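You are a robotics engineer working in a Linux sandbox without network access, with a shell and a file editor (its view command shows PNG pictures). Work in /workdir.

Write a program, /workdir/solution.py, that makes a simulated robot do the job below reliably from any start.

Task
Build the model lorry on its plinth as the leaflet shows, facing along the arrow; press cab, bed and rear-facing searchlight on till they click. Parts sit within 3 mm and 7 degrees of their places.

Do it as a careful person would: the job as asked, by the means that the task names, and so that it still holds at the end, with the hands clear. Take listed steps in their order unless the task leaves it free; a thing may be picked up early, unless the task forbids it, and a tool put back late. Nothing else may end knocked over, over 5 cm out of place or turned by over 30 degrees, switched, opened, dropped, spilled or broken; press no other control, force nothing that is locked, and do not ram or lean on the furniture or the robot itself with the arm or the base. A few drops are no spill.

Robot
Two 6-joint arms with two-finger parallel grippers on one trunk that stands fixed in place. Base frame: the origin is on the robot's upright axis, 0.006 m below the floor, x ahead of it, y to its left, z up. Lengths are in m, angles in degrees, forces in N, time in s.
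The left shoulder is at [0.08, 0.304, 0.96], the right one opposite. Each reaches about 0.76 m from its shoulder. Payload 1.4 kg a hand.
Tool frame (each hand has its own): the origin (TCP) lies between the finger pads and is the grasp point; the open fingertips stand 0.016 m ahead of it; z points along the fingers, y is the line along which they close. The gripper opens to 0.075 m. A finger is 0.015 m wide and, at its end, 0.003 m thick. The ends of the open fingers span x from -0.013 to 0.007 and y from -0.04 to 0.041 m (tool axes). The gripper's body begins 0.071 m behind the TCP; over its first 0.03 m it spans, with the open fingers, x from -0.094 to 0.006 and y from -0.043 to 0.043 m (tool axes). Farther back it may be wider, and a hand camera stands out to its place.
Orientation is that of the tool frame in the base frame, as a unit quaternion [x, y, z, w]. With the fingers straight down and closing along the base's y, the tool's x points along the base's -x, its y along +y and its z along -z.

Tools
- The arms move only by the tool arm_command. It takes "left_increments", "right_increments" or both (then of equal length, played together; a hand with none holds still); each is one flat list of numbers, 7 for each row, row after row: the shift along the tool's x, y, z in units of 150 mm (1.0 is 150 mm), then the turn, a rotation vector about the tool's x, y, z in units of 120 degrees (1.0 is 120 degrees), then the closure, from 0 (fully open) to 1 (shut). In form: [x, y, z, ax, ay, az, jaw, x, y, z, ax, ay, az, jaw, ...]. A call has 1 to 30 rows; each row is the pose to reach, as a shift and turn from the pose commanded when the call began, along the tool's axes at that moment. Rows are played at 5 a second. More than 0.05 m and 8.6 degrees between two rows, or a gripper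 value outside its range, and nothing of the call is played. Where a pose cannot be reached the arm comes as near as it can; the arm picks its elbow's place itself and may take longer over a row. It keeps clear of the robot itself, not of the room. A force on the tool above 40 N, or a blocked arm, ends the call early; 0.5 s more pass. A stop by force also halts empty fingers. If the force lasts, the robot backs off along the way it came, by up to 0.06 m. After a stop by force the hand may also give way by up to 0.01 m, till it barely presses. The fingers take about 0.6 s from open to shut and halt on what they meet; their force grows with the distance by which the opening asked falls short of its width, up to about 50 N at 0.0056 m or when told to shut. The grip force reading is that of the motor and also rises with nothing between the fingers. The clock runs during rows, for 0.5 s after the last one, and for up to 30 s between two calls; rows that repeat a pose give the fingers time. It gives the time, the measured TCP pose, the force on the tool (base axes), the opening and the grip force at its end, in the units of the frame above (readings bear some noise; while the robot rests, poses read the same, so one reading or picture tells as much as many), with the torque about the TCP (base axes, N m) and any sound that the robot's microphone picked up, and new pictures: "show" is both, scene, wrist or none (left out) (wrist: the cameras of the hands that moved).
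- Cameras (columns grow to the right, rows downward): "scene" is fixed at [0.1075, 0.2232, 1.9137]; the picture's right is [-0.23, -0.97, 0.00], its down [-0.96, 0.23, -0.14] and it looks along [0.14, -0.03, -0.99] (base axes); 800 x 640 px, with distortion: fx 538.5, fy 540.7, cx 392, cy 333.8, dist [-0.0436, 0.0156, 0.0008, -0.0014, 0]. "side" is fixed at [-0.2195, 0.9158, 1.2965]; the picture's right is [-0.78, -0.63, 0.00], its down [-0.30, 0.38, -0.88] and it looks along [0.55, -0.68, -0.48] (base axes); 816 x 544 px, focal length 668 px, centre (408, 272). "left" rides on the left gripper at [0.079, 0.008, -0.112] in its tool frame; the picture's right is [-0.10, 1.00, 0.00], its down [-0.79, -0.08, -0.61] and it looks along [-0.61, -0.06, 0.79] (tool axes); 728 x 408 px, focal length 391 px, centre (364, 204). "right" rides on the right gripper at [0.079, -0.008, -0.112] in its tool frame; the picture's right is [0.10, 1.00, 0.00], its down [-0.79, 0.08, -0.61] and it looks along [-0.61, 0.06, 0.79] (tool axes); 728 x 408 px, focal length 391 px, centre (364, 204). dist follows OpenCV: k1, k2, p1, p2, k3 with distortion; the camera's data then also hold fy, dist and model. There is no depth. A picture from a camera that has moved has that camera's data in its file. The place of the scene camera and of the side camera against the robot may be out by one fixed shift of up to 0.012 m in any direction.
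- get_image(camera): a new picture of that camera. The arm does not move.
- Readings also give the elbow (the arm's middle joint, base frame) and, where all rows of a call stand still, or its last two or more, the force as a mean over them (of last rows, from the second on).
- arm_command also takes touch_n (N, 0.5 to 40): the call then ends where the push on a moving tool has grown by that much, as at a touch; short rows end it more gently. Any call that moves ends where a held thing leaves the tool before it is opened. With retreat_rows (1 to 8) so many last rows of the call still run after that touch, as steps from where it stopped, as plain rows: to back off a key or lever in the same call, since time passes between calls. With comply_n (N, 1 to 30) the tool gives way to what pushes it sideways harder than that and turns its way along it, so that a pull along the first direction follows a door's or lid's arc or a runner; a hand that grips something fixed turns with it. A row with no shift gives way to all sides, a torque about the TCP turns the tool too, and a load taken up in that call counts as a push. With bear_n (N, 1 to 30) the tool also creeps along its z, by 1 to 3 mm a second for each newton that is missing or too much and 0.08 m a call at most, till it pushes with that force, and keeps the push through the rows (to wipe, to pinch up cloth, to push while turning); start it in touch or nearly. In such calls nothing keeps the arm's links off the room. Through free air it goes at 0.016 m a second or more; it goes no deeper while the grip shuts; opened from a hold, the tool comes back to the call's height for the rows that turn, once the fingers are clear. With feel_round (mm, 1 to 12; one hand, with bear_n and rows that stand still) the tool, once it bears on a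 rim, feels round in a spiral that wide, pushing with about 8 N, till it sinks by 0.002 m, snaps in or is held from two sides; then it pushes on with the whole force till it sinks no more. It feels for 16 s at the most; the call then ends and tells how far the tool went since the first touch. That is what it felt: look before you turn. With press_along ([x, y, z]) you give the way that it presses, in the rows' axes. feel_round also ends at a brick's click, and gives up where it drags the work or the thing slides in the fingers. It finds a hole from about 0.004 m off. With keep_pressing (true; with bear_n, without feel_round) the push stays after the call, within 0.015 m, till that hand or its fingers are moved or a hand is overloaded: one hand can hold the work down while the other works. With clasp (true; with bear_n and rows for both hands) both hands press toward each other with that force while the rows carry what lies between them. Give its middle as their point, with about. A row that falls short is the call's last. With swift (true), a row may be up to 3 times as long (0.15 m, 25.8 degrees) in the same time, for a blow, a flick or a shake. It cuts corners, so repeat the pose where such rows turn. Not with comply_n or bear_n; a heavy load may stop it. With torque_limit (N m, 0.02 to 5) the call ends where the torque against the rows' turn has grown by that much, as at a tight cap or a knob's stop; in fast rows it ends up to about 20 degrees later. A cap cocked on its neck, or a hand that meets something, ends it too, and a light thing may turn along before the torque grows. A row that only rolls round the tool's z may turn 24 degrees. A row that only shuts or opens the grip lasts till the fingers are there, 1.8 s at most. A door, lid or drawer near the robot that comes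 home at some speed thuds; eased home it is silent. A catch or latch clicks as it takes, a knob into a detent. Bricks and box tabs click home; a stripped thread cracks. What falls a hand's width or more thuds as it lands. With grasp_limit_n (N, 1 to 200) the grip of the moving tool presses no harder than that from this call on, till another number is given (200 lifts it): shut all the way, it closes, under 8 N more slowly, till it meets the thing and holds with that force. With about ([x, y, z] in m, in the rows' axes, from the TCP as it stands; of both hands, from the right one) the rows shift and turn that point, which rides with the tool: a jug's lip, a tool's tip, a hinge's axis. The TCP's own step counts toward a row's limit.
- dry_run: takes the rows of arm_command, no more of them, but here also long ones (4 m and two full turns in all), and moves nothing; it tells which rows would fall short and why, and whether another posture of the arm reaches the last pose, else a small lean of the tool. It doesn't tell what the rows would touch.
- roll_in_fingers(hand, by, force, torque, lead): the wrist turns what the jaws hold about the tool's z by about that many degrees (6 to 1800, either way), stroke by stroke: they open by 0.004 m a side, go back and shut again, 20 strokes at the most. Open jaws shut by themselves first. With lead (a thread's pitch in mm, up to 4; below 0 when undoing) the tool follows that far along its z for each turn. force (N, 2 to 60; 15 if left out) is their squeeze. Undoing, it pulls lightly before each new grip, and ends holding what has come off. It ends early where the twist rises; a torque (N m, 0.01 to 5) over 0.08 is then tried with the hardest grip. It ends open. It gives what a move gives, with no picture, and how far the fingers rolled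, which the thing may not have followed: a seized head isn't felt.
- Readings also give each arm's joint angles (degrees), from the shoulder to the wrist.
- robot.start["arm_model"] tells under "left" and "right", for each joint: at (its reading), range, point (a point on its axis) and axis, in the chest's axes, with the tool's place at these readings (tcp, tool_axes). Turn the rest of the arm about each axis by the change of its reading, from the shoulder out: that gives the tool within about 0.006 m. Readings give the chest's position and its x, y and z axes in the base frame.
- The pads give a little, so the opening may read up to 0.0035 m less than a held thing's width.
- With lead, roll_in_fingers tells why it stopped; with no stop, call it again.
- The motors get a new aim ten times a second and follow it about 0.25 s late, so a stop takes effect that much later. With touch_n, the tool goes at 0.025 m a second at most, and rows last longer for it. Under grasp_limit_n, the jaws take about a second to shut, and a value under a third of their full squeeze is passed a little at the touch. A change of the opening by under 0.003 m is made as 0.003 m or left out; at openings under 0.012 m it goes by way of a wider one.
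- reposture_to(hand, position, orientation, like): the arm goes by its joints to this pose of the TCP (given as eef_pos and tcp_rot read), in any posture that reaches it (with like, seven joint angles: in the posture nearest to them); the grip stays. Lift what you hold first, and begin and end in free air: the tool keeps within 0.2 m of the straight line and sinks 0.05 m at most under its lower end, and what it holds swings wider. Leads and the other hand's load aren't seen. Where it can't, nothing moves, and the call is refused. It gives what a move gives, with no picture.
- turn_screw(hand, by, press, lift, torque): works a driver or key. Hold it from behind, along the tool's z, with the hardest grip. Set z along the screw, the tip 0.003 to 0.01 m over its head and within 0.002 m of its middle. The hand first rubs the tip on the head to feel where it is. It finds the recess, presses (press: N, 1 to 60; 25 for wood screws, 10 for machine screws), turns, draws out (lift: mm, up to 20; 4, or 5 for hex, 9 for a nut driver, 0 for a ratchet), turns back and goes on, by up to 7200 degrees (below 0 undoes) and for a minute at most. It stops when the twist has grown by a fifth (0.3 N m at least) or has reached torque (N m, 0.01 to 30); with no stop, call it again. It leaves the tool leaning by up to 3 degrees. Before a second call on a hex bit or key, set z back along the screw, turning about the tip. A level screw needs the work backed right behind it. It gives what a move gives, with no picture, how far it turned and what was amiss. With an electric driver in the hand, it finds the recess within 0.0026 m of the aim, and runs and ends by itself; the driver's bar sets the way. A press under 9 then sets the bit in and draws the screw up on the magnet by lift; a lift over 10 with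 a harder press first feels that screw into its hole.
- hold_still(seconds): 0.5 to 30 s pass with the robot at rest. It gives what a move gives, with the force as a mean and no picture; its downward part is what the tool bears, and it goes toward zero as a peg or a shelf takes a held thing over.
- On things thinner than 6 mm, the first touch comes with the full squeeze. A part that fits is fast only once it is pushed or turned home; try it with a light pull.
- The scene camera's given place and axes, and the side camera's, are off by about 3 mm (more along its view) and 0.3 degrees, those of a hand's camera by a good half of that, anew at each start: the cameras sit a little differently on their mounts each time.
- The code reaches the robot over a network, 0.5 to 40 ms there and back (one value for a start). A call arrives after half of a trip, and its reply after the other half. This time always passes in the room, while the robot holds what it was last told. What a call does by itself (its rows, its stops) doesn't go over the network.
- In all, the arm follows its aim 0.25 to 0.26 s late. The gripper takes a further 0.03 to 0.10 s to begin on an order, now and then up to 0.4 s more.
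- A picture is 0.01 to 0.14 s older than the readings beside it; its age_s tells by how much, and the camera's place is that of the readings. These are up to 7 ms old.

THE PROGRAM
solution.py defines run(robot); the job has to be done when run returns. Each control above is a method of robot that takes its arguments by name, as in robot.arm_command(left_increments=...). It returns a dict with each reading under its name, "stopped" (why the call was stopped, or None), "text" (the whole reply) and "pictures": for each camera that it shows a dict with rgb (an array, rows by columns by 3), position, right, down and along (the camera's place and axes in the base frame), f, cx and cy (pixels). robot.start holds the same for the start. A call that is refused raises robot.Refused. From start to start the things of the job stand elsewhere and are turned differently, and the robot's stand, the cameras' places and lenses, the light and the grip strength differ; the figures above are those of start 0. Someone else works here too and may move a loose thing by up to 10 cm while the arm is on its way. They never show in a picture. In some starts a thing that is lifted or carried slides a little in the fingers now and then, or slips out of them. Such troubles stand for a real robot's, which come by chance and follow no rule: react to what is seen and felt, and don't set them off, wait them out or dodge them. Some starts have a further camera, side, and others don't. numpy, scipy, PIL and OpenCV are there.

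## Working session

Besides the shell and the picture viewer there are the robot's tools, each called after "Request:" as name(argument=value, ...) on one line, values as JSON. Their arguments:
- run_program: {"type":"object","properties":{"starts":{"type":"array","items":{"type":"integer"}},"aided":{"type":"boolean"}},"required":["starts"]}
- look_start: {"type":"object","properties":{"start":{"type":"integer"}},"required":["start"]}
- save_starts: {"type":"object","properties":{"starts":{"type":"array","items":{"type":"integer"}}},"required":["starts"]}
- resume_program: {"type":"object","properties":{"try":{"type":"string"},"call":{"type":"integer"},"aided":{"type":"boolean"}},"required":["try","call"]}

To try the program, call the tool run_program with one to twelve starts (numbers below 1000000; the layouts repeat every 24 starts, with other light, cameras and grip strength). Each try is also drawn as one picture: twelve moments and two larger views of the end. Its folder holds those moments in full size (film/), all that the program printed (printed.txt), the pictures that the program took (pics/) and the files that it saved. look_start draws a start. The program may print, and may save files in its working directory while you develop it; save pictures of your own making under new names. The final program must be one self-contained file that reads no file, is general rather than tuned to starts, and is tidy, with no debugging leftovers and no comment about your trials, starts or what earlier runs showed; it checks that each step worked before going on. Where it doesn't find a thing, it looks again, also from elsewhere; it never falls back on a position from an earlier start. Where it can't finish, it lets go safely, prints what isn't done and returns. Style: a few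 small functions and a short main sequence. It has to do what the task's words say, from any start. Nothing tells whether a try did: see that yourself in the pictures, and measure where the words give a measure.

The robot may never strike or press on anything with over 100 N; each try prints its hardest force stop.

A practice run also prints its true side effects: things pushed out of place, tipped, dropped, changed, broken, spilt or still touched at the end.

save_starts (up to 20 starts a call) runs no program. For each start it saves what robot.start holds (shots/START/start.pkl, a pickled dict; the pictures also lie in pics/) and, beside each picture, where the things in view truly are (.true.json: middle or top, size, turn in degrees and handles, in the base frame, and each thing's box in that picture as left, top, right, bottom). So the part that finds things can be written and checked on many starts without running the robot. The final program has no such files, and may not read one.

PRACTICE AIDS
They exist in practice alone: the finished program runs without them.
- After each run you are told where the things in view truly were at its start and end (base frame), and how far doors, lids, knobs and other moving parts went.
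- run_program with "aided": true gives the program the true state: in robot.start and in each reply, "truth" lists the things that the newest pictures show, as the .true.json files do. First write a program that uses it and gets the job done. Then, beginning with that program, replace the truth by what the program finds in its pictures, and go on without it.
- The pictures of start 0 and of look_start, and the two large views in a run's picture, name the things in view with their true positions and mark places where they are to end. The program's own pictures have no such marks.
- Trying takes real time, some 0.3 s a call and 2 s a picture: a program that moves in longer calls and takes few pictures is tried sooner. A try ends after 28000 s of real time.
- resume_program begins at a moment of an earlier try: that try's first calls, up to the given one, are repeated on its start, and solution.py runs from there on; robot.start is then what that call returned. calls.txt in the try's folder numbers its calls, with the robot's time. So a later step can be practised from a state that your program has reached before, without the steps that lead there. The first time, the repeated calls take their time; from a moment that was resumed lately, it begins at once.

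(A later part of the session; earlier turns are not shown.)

```bash
cd /workdir && wc -l src/*.py && cat src/a_geo.py src/b_parts.py
```

```text
  209 src/a_geo.py
  153 src/b_parts.py
  307 src/c_vision.py
   87 src/d_frames.py
  267 src/e_arm.py
   97 src/f_bench.py
  253 src/g_plan.py
  103 src/h_look.py
  315 src/i_work.py
   11 src/z_main.py
 1802 total
"""Builds the model lorry on its plinth, part by part in the leaflet's order.

Lengths are in mm and poses are 4x4 matrices. Things are found by fitting their shapes to the
pictures. The lorry's frame lies on the middle of the plinth's top, x along the arrow, z up.
"""
import contextlib
import copy
import functools
import itertools

import cv2
import numpy as np
from scipy.linalg import block_diag
from scipy.ndimage import distance_transform_edt
from scipy.spatial import ConvexHull
from scipy.spatial.transform import Rotation

norm = np.linalg.norm
X, Y, Z = np.eye(3)
SAME = np.eye(4)


# ---------------------------------------------------------------- poses

def pose(rotation=np.eye(3), place=(0, 0, 0)):
    T = np.eye(4)
    T[:3, :3], T[:3, 3] = rotation, place
    return T


def shift(x=0.0, y=0.0, z=0.0):
    return pose(place=(x, y, z))


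def rot(vector):
    return cv2.Rodrigues(np.asarray(vector, float))[0]


def turn(axis, degrees):
    return pose(rot(np.radians(degrees) * np.asarray(axis)))


def inv(T):
    return pose(T[:3, :3].T, -T[:3, :3].T @ T[:3, 3])


def apply(T, points):
    return np.asarray(points) @ T[:3, :3].T + T[:3, 3]


def rotvec(R):
    v = np.array([R[2, 1] - R[1, 2], R[0, 2] - R[2, 0], R[1, 0] - R[0, 1]]) / 2
    cos = (R[0, 0] + R[1, 1] + R[2, 2] - 1) / 2
    if cos < -0.99:
        return Rotation.from_matrix(R[:3, :3]).as_rotvec()
    return v * np.arctan2(norm(v), cos) / max(norm(v), 1e-12)


def nudged(T, step):
    """T shifted by step[:3] and turned about its own origin by step[3:], both in the outer axes."""
    return pose(rot(step[3:]) @ T[:3, :3], T[:3, 3] + step[:3])


def between(A, B):
    """The step that nudges A to B."""
    return np.r_[B[:3, 3] - A[:3, 3], rotvec(B[:3, :3] @ A[:3, :3].T)]


def apart(A, B):
    step = between(A, B)
    return norm(step[:3]), np.degrees(norm(step[3:]))


def lever(arm):
    """Maps a step about one point to the same motion about a point that lies `arm` farther on."""
    M = np.eye(6)
    M[:3, 3:] = np.cross(np.eye(3), arm).T
    return M


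def spread(mm, degrees):
    """Covariance of a step with these standard deviations."""
    return np.diag(np.r_[np.ones(3) * mm, np.ones(3) * np.radians(degrees)] ** 2)


def lying(mm, degrees):
    """Uncertainty of a thing that lies on something level."""
    return spread((mm, mm, 0.5), (1, 1, degrees))


# ---------------------------------------------------------------- shapes

class Solid:
    """A convex piece of one colour."""

    def __init__(self, points, colour):
        hull = ConvexHull(np.asarray(points, float))
        self.planes, face = np.unique(hull.equations.round(4), axis=0, return_inverse=True)
        self.points, self.colour = hull.points[hull.vertices], np.array(colour, float)
        self.half = np.ptp(self.points, axis=0) / 2
        self.centre = self.points.min(0) + self.half
        self.radius = norm(self.points - self.centre, axis=1).max()
        face = face.ravel()
        i, k = np.nonzero(face[:, None] < face[hull.neighbors])
        self.edges = hull.points[np.c_[hull.simplices[i, (k + 1) % 3], hull.simplices[i, (k + 2) % 3]]]
        self.sides = self.planes[np.c_[face[i], face[hull.neighbors[i, k]]]]

    def box_distance(self, points):
        out = np.abs(points - self.centre) - self.half
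        return norm(np.maximum(out, 0), axis=-1) + np.minimum(out.max(-1), 0)

    def distance(self, points):
        gaps = self.box_distance(points)
        near = gaps < 8
        gaps[near] = np.maximum(gaps[near], (points[near] @ self.planes[:, :3].T + self.planes[:, 3]).max(1))
        return gaps


class Shape:
    def __init__(self, solids):
        self.solids = solids
        self.edges = np.concatenate([s.edges for s in solids])
        self.sides = np.concatenate([s.sides for s in solids])
        self.hull = Solid(np.concatenate([s.points for s in solids]), (0, 0, 0))

    def distance(self, points, within):
        """How far points are from the shape at least; it is looked at more closely `within` that distance."""
        gaps = self.hull.box_distance(points)
        near = gaps < within
        if near.any():
            gaps[near] = np.min([solid.distance(points[near]) for solid in self.solids], 0)
        return gaps

    def skin(self, spacing):
        """Points that cover the surface."""
        points = []
        for solid in self.solids:
            for a, b, c in solid.points[ConvexHull(solid.points).simplices]:
                n = int(max(norm(b - a), norm(c - a), norm(c - b)) / spacing) + 1
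                points += [a + ((b - a) * i + (c - a) * k) / n for i in range(n + 1) for k in range(n + 1 - i)]
        points = np.array(points)
        points, kept = points[np.argsort(-norm(points - self.hull.centre, axis=1))], []
        while len(points):
            kept.append(points[0])
            points = points[norm(points - points[0], axis=1) > 0.8 * spacing]
        return np.array(kept)


def box(x, y, z, colour, T=SAME):
    return Solid(apply(T, list(itertools.product(x, y, z))), colour)


def both(half, middle=0.0):
    return middle - half, middle + half


def tenon(x, y, z, bevel, colour):
    top = itertools.product((x[0] + bevel, x[1] - bevel), (y[0] + bevel, y[1] - bevel), z[1:])
    return Solid([*itertools.product(x, y, (z[0], z[1] - bevel)), *top], colour)


def rounded(x, y, z, radius, colour):
    ball = np.array([v for v in itertools.product((-1, -0.58, 0, 0.58, 1), repeat=3) if max(np.abs(v)) == 1
                     and (0 in v or min(np.abs(v)) == 1)])
    cores = np.array(list(itertools.product(*[(a + radius, b - radius) for a, b in (x, y, z)])))
    return Solid((cores[:, None] + radius * ball / norm(ball, axis=1)[:, None]).reshape(-1, 3), colour)


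def lathe(profile, colour, T=SAME, facets=20):
    """A body of revolution about z; the profile lists (radius, height)."""
    angles = np.arange(facets) * 2 * np.pi / facets
    return Solid(apply(T, [(r * np.cos(a), r * np.sin(a), z) for r, z in profile for a in angles]), colour)


def prism(outline, z, colour, T=SAME):
    return Solid(apply(T, [(x, y, h) for x, y in outline for h in z]), colour)


def cast(bodies, eye, rays):
    """Distance, shaded colour and body number of what each unit ray meets among (shape, pose) bodies."""
    depth, which = np.full(len(rays), np.inf), np.full(len(rays), -1)
    colour = np.tile(TABLE, (len(rays), 1))

    def towards(solid, origin, dirs):
        gap = solid.centre - origin
        reach = gap @ gap - solid.radius ** 2
        return np.nonzero(dirs @ gap > (np.sqrt(reach) if reach > 0 else -np.inf))[0]

    for number, (shape, T) in enumerate(bodies):
        origin, dirs = apply(inv(T), eye), rays @ T[:3, :3]
        near = towards(shape.hull, origin, dirs)
        dirs = dirs[near].astype(np.float32)
        for solid in shape.solids if len(near) else ():
            some = towards(solid, origin, dirs)
            height = (solid.planes[:, :3] @ origin + solid.planes[:, 3]).astype(np.float32)
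            front = height > 0
            if not len(some) or not front.any():
                continue
            scaled = (solid.planes[:, :3] / -np.where(height == 0, -1e-6, height)[:, None]).astype(np.float32)
            nearness = scaled[front] @ dirs[some].T
            enter, leave = nearness.min(0), (scaled[~front] @ dirs[some].T).max(0)
            hit = (enter > leave) & (enter > 1 / depth[near[some]])
            index = near[some[hit]]
            up = (solid.planes[front, :3] @ T[2, :3])[nearness[:, hit].argmin(0)]
            depth[index], which[index] = 1 / enter[hit], number
            colour[index] = solid.colour * (0.68 + 0.32 * up)[:, None]
    return depth, colour, which


# ---------------------------------------------------------------- the things

TABLE = np.array([0.92, 0.92, 0.92])
GREEN, WOOD, BLACK, IRON = (0.42, 0.56, 0.35), (1.08, 0.9, 0.68), (0.24, 0.24, 0.24), (0.33, 0.33, 0.32)
FELT, BROWN, OAK, GREY = (0.76, 0.72, 0.65), (0.6, 0.4, 0.33), (0.82, 0.6, 0.4), (0.68, 0.72, 0.72)
WHITE, CREAM, BRASS, GLASS = (1.2, 1.2, 1.2), (1.15, 1.13, 0.98), (0.9, 0.7, 0.35), (0.95, 1.08, 1.2)
RED, BLUE, SHADE = (0.9, 0.3, 0.28), (0.33, 0.52, 1.0), (0.15, 0.25, 0.12)
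AXLES = (78, -38, -86)
PLINTH_TOP = 12.5
WIDEST = 75.0
HALF_TURN = (SAME, turn(Z, 180))
LEAFLET_INK = """12232222222232122320 11111211122111221012 10021101221002110012 25675133711787103711
                 14311244423645214565 11112221122211134443 21113210131101221123 11411117111342111511
                 11466236543762153421 22464355555554255531 21132311131133111111 12541113112799268772
                 26651136415975269782 46672355521211111111"""


class Kind:
    """A shape, the sides it can lie on, the poses that look the same, and the ways to grip it."""

    def __init__(self, name, solids, ups=(Z,), twins=(SAME,), grips=()):
        self.name, self.shape, self.twins = name, Shape(solids), np.array(twins)
        self.rests = [self.resting(np.array(up) / norm(up)) for up in ups]
        self.grips = grips

    def resting(self, up):
        axis = np.cross(up, Z) if abs(up[2]) < 1 else X
        T = turn(axis / norm(axis), np.degrees(np.arccos(up[2])))
        x, y, _ = apply(T, self.shape.hull.centre)
        return shift(-x, -y, -apply(T, self.shape.hull.points)[:, 2].min()) @ T


class Grip:
    def __init__(self, tool, width, cost):
        self.tool, self.width, self.cost, self.opening = tool, width, cost, min(width + 13, WIDEST)


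def pinches(point, axis, width, depth, cost=0.0, leans=range(-180, 180, 10)):
    """Grips that close along the axis, with the fingertips `depth` beyond the point."""
    inward = X if axis[2] else -Z
    square = pose(np.c_[np.cross(axis, inward), axis, inward])
    return [Grip(shift(*point) @ turn(axis, lean) @ square @ side @ shift(1, 0, depth - 16), width, cost)
            for lean in leans for side in HALF_TURN]


def plinth():
    solids = [rounded(both(139.7), both(67.7), (-PLINTH_TOP, -0.2), 3.9, BROWN), box(both(134), both(62), (-0.2, 0), FELT),
              box((-5, 24.8), both(4.1, 44), (0, 0.1), WHITE), prism([(24.8, 33.8), (24.8, 54.2), (45.2, 44)], (0, 0.1), WHITE)]
    for x, s in itertools.product(AXLES, (1, -1)):
        solids += [box(both(16.7, x), (s * 50.1, s * 53.9), (0, 3.1), WOOD)]
        solids += [box((x + k * 12.9, x + k * 16.7), (s * 35.1, s * 50.1), (0, 3.1), WOOD) for k in (1, -1)]
    return Kind("plinth", solids)


def axle():
    solids = [lathe([(6, -27), (6, 27)], IRON, turn(X, 90))]
    for T in (turn(X, 90), turn(X, -90)):
        solids += [lathe([(9.5, 27), (9.5, 35)], IRON, T), lathe([(12, 34.9), (12, 35)], GREEN, T),
                   lathe([(18.5, 35), (21, 37.6), (21, 46.4), (18.5, 49)], BLACK, T)]
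    twins = [side @ turn(Y, a) for side in HALF_TURN for a in range(0, 360, 10)]
    return Kind("axle", solids, (Z, Y), twins, pinches((0, 0, 0), X, 12, 12, leans=range(-50, 51, 10))[::2])


def chassis():
    solids = [box((-111.6, 119), both(24.9), (-12.7, 0), IRON), box((119, 124.3), both(39.9), (-11.6, -5.1), IRON)]
    solids += [tenon(both(long, x), both(wide), (0, 8.5), 1.5, WOOD)
               for x, long, wide in ((-58, 30.1, 8), (28.35, 8, 14), (76, 12, 7), (107.6, 2.5, 11))]
    wing = [(12.2, -7.7), (48.5, -7.7), (61.3, 4.2), (78.6, 9.3), (97, 5.1), (106.6, -5.9)]
    for s in (1, -1):
        solids += [Solid([(x, s * y, z - d) for x, z in ends for y in (25, 50.1) for d in (0, 1.5)], GREEN)
                   for ends in zip(wing, wing[1:])]
        solids += [box((x + k * 6.4, x + k * 13.6), (s * 14.7, s * 25.7), (-25, -12.7), BLACK) for x in AXLES for k in (1, -1)]
    grips = pinches((-2, 0, -6.3), Y, 50, 7) + pinches((3, 0, -5.5), Y, 50, 4, 1) + pinches((28.35, 0, 4), X, 16, 1.5, 5)
    return Kind("chassis", solids, (Z, -Z), grips=grips)


def bonnet():
    solids = [rounded(both(23.5), both(19.95), (0, 35.7), 5.2, GREEN), box(both(22), both(0.8), (35.7, 36.1), IRON),
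              box(both(12.2), both(7.2), (-0.1, 0), SHADE)]
    solids += [box(both(0.8, 5 * k), (s * 19.95, s * 20.15), (11.4, 25.6), BLACK) for k in range(-3, 4) for s in (1, -1)]
    grips = pinches((0, 0, 23), Y, 40, 7) + pinches((0, 0, 23), X, 47, 7) + pinches((0, 0, 17.9), Z, 36, 8, 1)
    return Kind("bonnet", solids, (Z, X, Y, -Z), HALF_TURN, grips)


def radiator():
    solids = [rounded(both(7.1), both(21.1), (0, 40), 3.2, GREEN), lathe([(2.6, 40), (2.6, 42.7)], BRASS, facets=12),
              box((7.1, 7.4), both(15), (5.3, 33.8), (0.5, 0.5, 0.5))]
    for T in (shift(0, y, 25.8) @ turn(Y, 90) for y in both(26)):
        solids += [lathe([(5.1, 1.3), (5.1, 9.8)], BLACK, T, 12), lathe([(4.9, 9.8), (4.9, 10.3)], CREAM, T, 12)]
    grips = pinches((-1, 0, 35.5), Y, 42.2, 3.5) + pinches((5, 0, 25.8), Y, 62.2, 9, 1) + pinches((0, 0, 26), X, 14.8, 8)
    return Kind("radiator", solids, (Z, X, (-1, 0, 0.15), -Z), grips=grips)


def cab():
    solids = [rounded(both(23), both(29), (0, 62.2), 3.1, GREEN), rounded((-24.1, 27), both(29.5), (61.2, 66), 2.2, IRON),
              box(both(8.2), both(14.2), (-0.1, 0), SHADE)]
    for s in (1, -1):
        solids += [box((-10.2, 16.7), (s * 29, s * 29.2), (37.9, 57.3), GLASS), box((23, 23.2), (s * 1.5, s * 24.2), (40, 57), GLASS)]
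        solids += [prism([(0, 10.5), (-2.9, 0), (2.9, 0)], both(0.2), RED, shift(3, s * 29, 20) @ turn(X, 90) @ turn(Z, a))
                   for a in range(0, 360, 72)]
    grips = pinches((0, 0, 36), Y, 59, 10) + pinches((-8, 0, 44), Y, 59, 7, 1) + pinches((1.5, 0, 56), X, 51.2, 8, 2)
    grips += pinches((-13, 0, 33), Z, 66.2, 7, 3)
    return Kind("cab", solids, ((-1, 0, 0.07), Z, X, Y, -Y, -Z), grips=grips)


def bed():
    solids = [box(both(59.5), both(47.2), (7.5, 16.7), WOOD), box((53.85, 59.5), both(47.2), (16.7, 50), GREEN),
              box(both(38), both(16), (0, 7.5), BLACK), box(both(11.9, 23.5), both(11.9), (16.7, 32.1), GREEN),
              tenon(both(5, 23.5), both(5), (32.1, 40.6), 1.2, WOOD), lathe([(4, 16.7), (4, 33), (2.8, 35)], WOOD, shift(-18.7), 12)]
    posts = [(x, y) for x in ((45.8, 53.85), (-51, -40.6)) for y in ((34.4, 37.05), (43.4, 47))]
    posts += [((-59.5, -48.5), (34.4, 47)), ((-59.5, -57.2), (26.4, 34.4)), ((-51, -48.5), (26.4, 34.4))]
    solids += [box(x, s * np.array(y), (16.7, 32.4), BLACK) for x, y in posts for s in (1, -1)]
    grips = pinches((23.5, 0, 27), Y, 24, 7) + pinches((23.5, 0, 27), X, 24, 7) + pinches((0, 0, 4), Y, 32, 2, 2)
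    return Kind("bed", solids, (Z, (0.16, 0, -1)), grips=grips)


def spare():
    solids = [lathe([(19.4, -7), (21, -4), (21, 4), (19.4, 7)], BLACK), lathe([(12, -7.1), (12, 7.1)], GREEN),
              lathe([(4.7, -7.2), (4.7, 7.2)], (0.1, 0.12, 0.1), facets=12)]
    twins = [turn(Z, a) @ turn(X, b) for a in range(0, 360, 15) for b in (0, 180)]
    return Kind("spare wheel", solids, (Z, X), twins, pinches((0, 0, 0), Y, 42, 3, leans=range(-60, 61, 10))[::2])


def board(name, length):
    grips = pinches((0, 0, 6), Y, 5, 6, leans=range(-60, 61, 10))[::2] + pinches((0, 0, 0), Z, 28, 1, 1)
    grips += pinches((0, 0, 9), X, length, 4, 3, range(-60, 61, 10))[::2] if length < WIDEST else []
    return Kind(name, [box(both(length / 2), both(2.5), both(14), GREEN)], (Y, Z), [*HALF_TURN, turn(X, 180), turn(Y, 180)], grips)


def searchlight():
    drum = shift(0.5, 0, 38) @ turn(Y, -51)
    solids = [rounded(both(12), both(12), (0, 12.2), 1.7, GREY), box(both(4.6), both(21), (12.4, 16), GREY),
              lathe([(15, -16), (17, -13), (17, 14.6)], GREY, drum), lathe([(17, 14.6), (17, 14.7)], BRASS, drum),
              lathe([(15, 14.6), (15, 14.9)], CREAM, drum), box(both(5.2), both(5.2), (-0.1, 0), IRON)]
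    solids += [box(both(4.6), (s * 17.8, s * 21), (16, 43), GREY) for s in (1, -1)]
    grips = pinches((0, 0, 29), Y, 42, 10) + pinches((0, 0, 6), X, 24, 4, 2)
    return Kind("searchlight", solids, ((-1, 0, 0.13), Z, (1, 0, 0.4), (0, 1, 0.2), (0, -1, 0.2)), grips=grips)


def block():
    ribs = [box(both(30), (y + s * 3.45, y + s * 10.8), (8, 17.3), OAK) for y in (-36, 0, 36) for s in (1, -1)]
    return Kind("slotted block", [box(both(30), both(50), (0, 8), OAK)] + ribs)


def leaflet():
    return Kind("leaflet", [box((0, 300), both(210), (-3, 0), WHITE)], ((0.885, 0, 0.466),))


def bottle():
    return Kind("paint bottle", [lathe([(28, 0), (28, 100), (15, 120)], BLUE), lathe([(28.2, 25), (28.2, 80)], (1, 1.05, 1.2)),
                                 lathe([(16, 120), (16, 142)], WHITE)])
```

```bash
cd /workdir && cat src/c_vision.py src/d_frames.py
```

```text
# ---------------------------------------------------------------- seeing

class Picture:
    """An image with the table scaled to white, and the pose T of its camera."""

    def __init__(self, data, frame=None):
        axes = np.array([data["right"], data["down"], data["along"]]).T
        self.given, self.frame = pose(Rotation.from_matrix(axes).as_matrix(), 1000 * np.array(data["position"])), frame
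        self.f = np.array([data["f"], data.get("fy", data["f"])])
        self.centre = np.array([data["cx"], data["cy"]]) - 0.5
        self.dist = np.array(data.get("dist", np.zeros(5)), float)
        rgb = np.asarray(data["rgb"], np.float32)
        few = cv2.blur(rgb, (5, 5))[::6, ::6].reshape(-1, 3)
        pale = few[few.min(1) >= 0.86 * few.max(1)]
        pale = pale[np.argsort(pale.sum(1))] if len(pale) > 100 else few[np.argsort(few.sum(1))]
        pale = pale[pale.sum(1) >= 0.75 * pale[int(0.93 * len(pale))].sum()]
        self.rgb = rgb / np.maximum(np.median(pale, 0), 1)

    @property
    def T(self):
        return self.frame.T if self.frame else self.given

    @property
    def eye(self):
        return self.T[:3, 3]

    def taken_from(self, T):
        """The same camera at another pose."""
        other = copy.copy(self)
        other.given, other.frame = T, None
        return other

    def distort(self, p):
        k1, k2, p1, p2, k3 = self.dist
        x, y, r2 = p[..., 0], p[..., 1], (p * p).sum(-1)
        gain = 1 + r2 * (k1 + r2 * (k2 + r2 * k3))
        return np.stack([x * gain + 2 * p1 * x * y + p2 * (r2 + 2 * x * x),
                         y * gain + 2 * p2 * x * y + p1 * (r2 + 2 * y * y)], -1)

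    def project(self, points):
        p = apply(inv(self.T), points)
        p = p[..., :2] / np.maximum(p[..., 2:], 1)
        return (self.distort(p) if self.dist.any() else p) * self.f + self.centre

    def rays(self, pixels):
        p = seen = (np.asarray(pixels, float) - self.centre) / self.f
        for _ in range(4 * self.dist.any()):
            p = p + seen - self.distort(p)
        rays = np.concatenate([p, np.ones_like(p[..., :1])], -1) @ self.T[:3, :3].T
        return rays / norm(rays, axis=-1, keepdims=True)

    def on_level(self, pixels, z):
        rays = self.rays(pixels)
        return self.eye + rays * (z - self.eye[2]) / np.minimum(rays[..., 2:], -1e-3)

    def inside(self, pixels, margin=4):
        return ((pixels > margin) & (pixels < np.array(self.rgb.shape[1::-1]) - 1 - margin)).all(-1)

    def sample(self, pixels):
        return cv2.remap(self.rgb, pixels.astype(np.float32), None, cv2.INTER_CUBIC, borderMode=cv2.BORDER_REPLICATE)


def tone(rgb):
    """Brightness and two hues, scaled so that one material varies by about 1 in each."""
    r, g, b = np.moveaxis(np.log(np.maximum(rgb, 0) + 0.1), -1, 0)
    return np.stack([(r + g + b) / 0.9, (r - g) / 0.09, (r + g - 2 * b) / 0.28], -1).astype(np.float32)


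def likeness(a, b):
    d = (a - b) ** 2
    return 16 / (4 + d[..., 0] + d[..., 1] + d[..., 2]) ** 2


class Search:
    """Matches the colours of a thing against a picture in which the other bodies are known."""

    def __init__(self, picture, members, others):
        self.picture, self.members, self.others = picture, members, others
        height, width = picture.rgb.shape[:2]
        grid = np.stack(np.meshgrid(np.arange(1.5, width, 4), np.arange(1.5, height, 4)), -1)
        depth, colour, _ = cast(others, picture.eye, picture.rays(grid).reshape(-1, 3))
        known = np.c_[tone(colour), np.minimum(depth, 1e4)].reshape(*grid.shape[:2], 4).astype(np.float32)
        known = cv2.resize(known, (width, height), interpolation=cv2.INTER_NEAREST)
        tones = tone(cv2.blur(picture.rgb, (3, 3)))
        self.layers = tones, likeness(tones, known[..., :3]), known[..., 3].copy()

    def sight(self, points):
        """Column, row and distance of points."""
        return np.r_[self.picture.project(points).T, [norm(points - self.picture.eye, axis=1)]]

    def at(self, sights):
        """The tones seen there, how well the known bodies explain them, and whether the view is free."""
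        u, v, distance = sights.astype(np.float32)
        seen, explained, depth = (cv2.remap(layer, u, v, cv2.INTER_NEAREST) for layer in self.layers)
        return seen, explained, depth > distance

    def pattern(self, T, count):
        """Points on the thing and on a rim around it, its tones there, and weights that are negative on the rim."""
        bodies, eye = [(shape, T @ local) for shape, local in self.members], self.picture.eye
        corners = np.concatenate([apply(B, shape.hull.points) for shape, B in bodies]) - eye
        ahead = corners.mean(0) / norm(corners.mean(0))
        flat = corners / (corners @ ahead)[:, None] - ahead
        axes = np.linalg.svd(flat - flat.mean(0), full_matrices=False)[2][:2]
        low, high = (flat @ axes.T).min(0), (flat @ axes.T).max(0)
        step = np.sqrt(np.prod(high - low) / count)
        rim = max(1.5, 0.14 * np.sqrt(count))
        grid = np.stack(np.meshgrid(*[np.arange(a - rim * step, b + rim * step, step) for a, b in zip(low, high)]), -1)
        grid += np.random.default_rng(0).uniform(-0.35, 0.35, grid.shape) * step
        rays = (ahead + grid @ axes).reshape(-1, 3)
        rays /= norm(rays, axis=1)[:, None]
        depth, colour, which = cast(bodies, eye, rays)
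        away, nearest = distance_transform_edt(which.reshape(grid.shape[:2]) < 0, return_indices=True)
        keep = away.ravel() <= rim
        nearest, on = np.ravel_multi_index(tuple(nearest), away.shape).ravel()[keep], which[keep] >= 0
        tones = tone(colour[nearest])
        contrast = 1.05 - likeness(tones, tone(TABLE))
        return eye + rays[keep] * depth[nearest, None], tones, np.where(on, 0.6 / contrast[on].sum(), -0.4 / contrast[~on].sum())

    def sights(self, points, T, steps):
        points = np.r_[points, T[None, :3, 3]]
        here = self.sight(points)
        slide = np.stack([self.sight(points + axis) - here for axis in (X, Y, Z)], -1)
        motion = np.dstack([slide, np.cross(points - T[:3, 3], slide), here[..., None]])
        motion = (motion[:, :-1] - motion[:, -1:]).transpose(0, 2, 1)
        return np.c_[steps, np.ones(len(steps))] @ motion + self.sight(T[:3, 3] + steps[:, :3])[..., None]

    def scores(self, pattern, T, steps):
        """How well the pattern matches after each step; about 0 for no match, 1 at best."""
        points, tones, weights = pattern
        seen, explained, visible = self.at(self.sights(points, T, steps))
        return ((likeness(seen, tones) - explained) * visible) @ weights

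    def polish(self, T):
        fit = Fit(self.picture, self.members, T, lying(2, 4), self.others)
        return fit.T, (0.4 + 0.6 * fit.score) * self.scores(self.pattern(fit.T, 900), fit.T, np.zeros((1, 6)))[0]

    def climb(self, T, cov, tries=500):
        """The best pose within the uncertainty, and its score."""
        pattern, random = self.pattern(T, 260), np.random.default_rng(0)
        root = np.linalg.cholesky(cov + 1e-10 * np.eye(6)).T
        best = np.zeros((1, 6))
        for width in (1.2, 0.5, 0.25, 0.1):
            trials = np.r_[best, best[random.integers(len(best), size=tries)] + width * random.normal(size=(tries, 6))]
            scores = self.scores(pattern, T, trials @ root)
            order = np.argsort(0.002 * (trials ** 2).sum(1) - scores)
            best = trials[order[:8]]
        return nudged(T, best[0] @ root), scores[order[0]]

    def sweep(self, rest, spots, count):
        """The likeliest poses of a thing that lies as `rest` on one of the spots, turned any way."""
        tile = 0.45 * norm(spots.mean(0) - self.picture.eye)
        tiles = np.unique(((spots - spots.mean(0)) / tile).round(), axis=0, return_inverse=True)[1].ravel()
        found, size = [], self.members[0][0].hull.radius
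        yaws = np.linspace(0, 360, int(max(18, size / 4)), endpoint=False)
        for some, yaw in itertools.product((spots[tiles == k] for k in range(tiles.max() + 1)), yaws):
            T = shift(*some.mean(0)) @ turn(Z, yaw) @ rest
            scores = self.scores(self.pattern(T, max(70, size)), T, np.c_[some - some.mean(0), 0 * some])
            found += [(scores[k], yaw, some[k]) for k in np.argsort(-scores)[:12] if scores[k] > 0.05]
        kept = []
        for _, yaw, spot in sorted(found, key=lambda f: -f[0]):
            same_place = [abs((yaw - a + 180) % 360 - 180) for a, s in kept if norm(spot - s) < size]
            if len(same_place) < 5 and min(same_place, default=180) > 50:
                kept.append((yaw, spot))
            if len(kept) == count:
                break
        return [shift(*spot) @ turn(Z, yaw) @ rest for yaw, spot in kept]


class LeafletSearch(Search):
    """Matches the leaflet by how dark its print is in each square of the page."""

    def pattern(self, T, count):
        ink = np.array([list(row) for row in LEAFLET_INK.split()], float)
        squares = [(286.4 - 21.2 * row, 199.5 - 21 * column, 0) for row, column in np.ndindex(ink.shape)]
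        return apply(T, squares), (ink - ink.mean()).ravel()

    def scores(self, pattern, T, steps):
        points, ink = pattern
        seen, _, visible = self.at(self.sights(points, T, steps))
        light = seen[..., 0] * visible
        light -= visible * (light.sum(1) / (visible.sum(1) + 1e-3))[:, None]
        return -light @ ink / (norm(light, axis=1) + 2) / norm(ink)

    def polish(self, T):
        T, score = self.climb(T, lying(4, 2), 100)
        return T, score ** 2


def outline(picture, bodies, others, most=700):
    """Points on the bodies' visible edges, the normals in the picture and the colours on either side."""
    edges = []
    for shape, T in bodies:
        front = shape.sides @ np.r_[apply(inv(T), picture.eye), 1] > 0
        sharp = (shape.sides[:, 0, :3] * shape.sides[:, 1, :3]).sum(1) < 0.5
        edges.append(apply(T, shape.edges[(front[:, 0] != front[:, 1]) | (front[:, 0] & sharp)]))
    edges = np.concatenate(edges)
    ends = edges - picture.eye
    ends /= norm(ends, axis=2, keepdims=True)
    run = np.r_[0, np.cumsum(norm(ends[:, 1] - ends[:, 0], axis=1) * picture.f[0] + 1e-9)]
    at = np.interp(np.arange(0.5, run[-1], max(1.5, run[-1] / most / 3)), run, np.arange(len(run)))
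    along = np.diff(edges[at.astype(int)], axis=1)[:, 0]
    points = edges[at.astype(int), 0] + along * (at % 1)[:, None]
    pixels = picture.project(points)
    keep = picture.inside(pixels)
    reach = norm(points[keep] - picture.eye, axis=1)
    keep[keep] = cast(bodies + others, picture.eye, (points[keep] - picture.eye) / reach[:, None])[0] > reach - 0.4
    points, pixels, along = points[keep], pixels[keep], along[keep]
    tangent = picture.project(points + 0.1 * along / norm(along, axis=1)[:, None]) - pixels
    normal = tangent[:, ::-1] * (1, -1) / (norm(tangent, axis=1)[:, None] + 1e-12)
    beside = np.concatenate([pixels - 1.2 * normal, pixels + 1.2 * normal])
    colours = cast(bodies + others, picture.eye, picture.rays(beside))[1].reshape(2, -1, 3)
    keep = norm(tone(colours[0]) - tone(colours[1]), axis=1) > 0.7
    return points[keep], normal[keep], colours[:, keep]


def edge_scores(picture, pixels, normal, colours, reach):
    """How well each place along the normals matches the expected edge, and the exact offsets of the peaks."""
    steps = np.arange(-reach - 2, reach + 3)
    line = pixels[:, None] + steps[:, None] * normal[:, None]
    aside = (normal[:, ::-1] * (1, -1))[:, None]
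    seen = sum(picture.sample(line + k * aside) for k in (-1, 0, 1)) / 3
    colours = colours * np.clip(np.median(seen.mean((1, 2)) / colours.mean((0, 2))), 0.55, 1.1)
    change = colours[1] - colours[0]
    size = norm(change, axis=1)[:, None]
    slope = np.einsum("nkc,nc->nk", seen[:, 2:] - seen[:, :-2], change / size)
    a, b, c = slope[:, :-2], slope[:, 1:-1], slope[:, 2:]
    tones = tone(seen)
    match = [0.15 + 0.85 * likeness(t, tone(k)[:, None]) for t, k in zip((tones[:, :-4], tones[:, 4:]), colours)]
    score = np.clip((b - 0.015) / (0.35 * size + 0.03), 0, 1) * match[0] * match[1] * ((b >= a) & (b > c))
    return score, steps[2:-2] + np.clip((c - a) / np.maximum(2 * (2 * b - a - c), 1e-6), -0.5, 0.5)


class Edges:
    """The edges of rigidly joined (shape, pose in T) members that a camera sees, and how a step of T moves them."""

    def __init__(self, picture, members, T, others, most=700):
        self.points, self.normal, self.colours = outline(picture, [(s, T @ local) for s, local in members], list(others), most)
        self.pixels = picture.project(self.points)
        slide = np.stack([((picture.project(self.points + 0.1 * axis) - self.pixels) * self.normal).sum(1) * 10 for axis in (X, Y, Z)], 1)
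        self.motion = np.c_[slide, np.cross(self.points - T[:3, 3], slide)]
        self.worth = np.clip((norm(tone(self.colours[0]) - tone(self.colours[1]), axis=1) - 0.7) / 2, 0.1, 1)


class Fit:
    """Refines the pose T of members from their edges in a picture; the score is the share of them that it finds."""
    TRIALS = np.random.default_rng(1).normal(size=(1500, 6)) * np.linspace(0, 1.6, 1500)[:, None] ** 0.5

    def __init__(self, picture, members, guess, cov, others):
        self.T, self.cov, self.score, self.count = guess, cov, 0.0, 0
        self.info, self.prior = np.zeros((6, 6)), np.linalg.inv(cov)
        for _ in range(4):
            edges = Edges(picture, members, self.T, others)
            J, strayed = edges.motion, between(guess, self.T)
            if len(J) < 12:
                self.score = 0.0
                return
            reach = int(np.clip(4 * np.sqrt(np.percentile(((J @ cov) * J).sum(1), 90)) + 2, 3, 45))
            score, offset = edge_scores(picture, edges.pixels, edges.normal, edges.colours, reach)
            some = slice(None, None, len(J) // 250 + 1)
            step = self.explore(J[some], score[some], edges.worth[some], strayed) if reach > 4 else np.zeros(6)
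            step = self.descend(J, score, offset, edges.worth, step, strayed)
            if np.mean((J @ step) ** 2) < 0.64:
                break

    def explore(self, J, score, worth, strayed):
        """The best of many trial steps, each drawn toward the edges near it."""
        reach, rows, prior = score.shape[1] // 2 + 8, np.arange(len(J)), 0.001 * self.prior
        score = np.pad(np.minimum(2 * score, 1), ((0, 0), (8, 8))).astype(np.float32)
        places, squares = np.arange(-reach, reach + 1, dtype=np.float32), (J[:, :, None] * J[:, None]).reshape(-1, 36)

        def index(steps):
            return rows, np.clip(np.rint(steps @ J.T).astype(int) + reach, 0, 2 * reach)

        def ranked(steps):
            return steps[np.argsort((((steps + strayed) @ prior) * (steps + strayed)).sum(1) - votes[index(steps)].sum(1))]

        best, settled = np.zeros(6), 0
        for widest in (max(reach / 5 - 1.5, 1.5), 1.5):
            steps = best + self.TRIALS @ np.linalg.cholesky(np.linalg.inv(self.prior + settled)).T
            for width in np.geomspace(widest, 1, 4):
                kernel, spring = np.exp(-0.5 * ((places - places[:, None]) / width) ** 2), 2 * width ** 2 * prior
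                votes = score @ kernel + 1e-6
                votes, target = np.minimum(votes, 1) * worth[:, None] / worth.sum(), (score * places) @ kernel / votes
                steps = ranked(steps)[:40]
                for _ in range(2):
                    at = index(steps)
                    pull = (votes[at] * target[at]) @ J - spring @ strayed
                    steps = np.linalg.solve((votes[at] @ squares).reshape(-1, 6, 6) + spring, pull[..., None])[..., 0]
            best = ranked(np.r_[steps, [best]])[0]
            settled = 2 * (votes[index(best)] @ squares).reshape(6, 6)
        return best

    def descend(self, J, score, offset, worth, step, strayed):
        rows = np.arange(len(J))
        for width in np.geomspace(1.6, 0.8, 6):
            miss = offset - (J @ step)[:, None]
            vote = score / (1 + (miss / width) ** 2) ** 2
            best = vote.argmax(1)
            weight = vote[rows, best] * min(1, 300 / len(J))
            self.info = (J.T * weight) @ J
            self.cov = np.linalg.inv(self.info + self.prior)
            step = self.cov @ ((J.T * weight) @ offset[rows, best] - self.prior @ strayed)
        self.T, self.count = nudged(self.T, step), worth.sum()
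        self.score = np.average(np.minimum(3 * (score / (1 + (miss / 1.2) ** 4)).max(1), 1), weights=worth)
        return step


# ---------------------------------------------------------------- what is known, and how well

class Belief:
    """One Kalman filter over the poses of all things, the cameras' mounts and the arms' errors."""

    def __init__(self):
        self.cov, self.frames = np.zeros((0, 0)), []

    def add(self, cov):
        self.cov = block_diag(self.cov, cov)
        return slice(len(self.cov) - len(cov), len(self.cov))

    def fade(self, slot, kept, cov):
        self.cov[slot] *= kept
        self.cov[:, slot] *= kept
        self.cov[slot, slot] += cov

    def relative(self, frame, other):
        """How the errors move a frame as seen from another, and the covariance of that step."""
        H = frame.motion(frame.T[:3, 3]) - other.motion(frame.T[:3, 3])
        return H, H @ self.cov @ H.T

    def absorb(self, H, info, pull, noise):
        gain = self.cov @ H.T @ np.linalg.inv(np.eye(len(H)) + info @ (H @ self.cov @ H.T + noise))
        self.cov -= gain @ info @ H @ self.cov
        self.cov = (self.cov + self.cov.T) / 2
        for frame in self.frames:
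            frame.correct(gain @ pull)


class Frame:
    """An uncertain pose that rides on a parent frame."""

    def __init__(self, belief, parent, local, cov):
        self.belief, self.parent, self.local, self.slot = belief, parent, local, belief.add(cov)
        belief.frames.append(self)

    @property
    def carrier(self):
        return self.parent.T if self.parent else SAME

    @property
    def T(self):
        return self.carrier @ self.local

    def motion(self, pivot):
        H = self.parent.motion(pivot) if self.parent else np.zeros((6, len(self.belief.cov)))
        H[:, self.slot] += lever(pivot - self.T[:3, 3]) @ np.kron(np.eye(2), self.carrier[:3, :3])
        return H

    def correct(self, errors):
        self.local = nudged(self.local, errors[self.slot])

    def loosen(self, cov):
        self.belief.fade(self.slot, 1, cov)

    def attach(self, parent, T, cov):
        self.parent, self.local = parent, inv(parent.T) @ T
        self.belief.fade(self.slot, 0, cov)


class Thing(Frame):
    """A thing of some kind; it has no parent while its place is unknown."""

    def __init__(self, belief, kind):
        super().__init__(belief, None, SAME, np.zeros((6, 6)))
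        self.kind, self.shape, self.name = kind, kind.shape, kind.name

    @property
    def centre(self):
        return apply(self.T, self.shape.hull.centre)

    @property
    def corners(self):
        return apply(self.T, self.shape.hull.points)

    def like(self, T):
        """Of the poses that look the same as its own, the one that is turned most like T."""
        poses = self.T @ self.kind.twins
        return poses[np.einsum("nij,ij->n", poses[:, :3, :3], T[:3, :3]).argmax()]

    @property
    def rest(self):
        """The way of lying that is nearest to its pose."""
        return max(self.kind.rests, key=lambda rest: ((self.T @ self.kind.twins)[:, 2, :3] @ rest[2, :3]).max())
```

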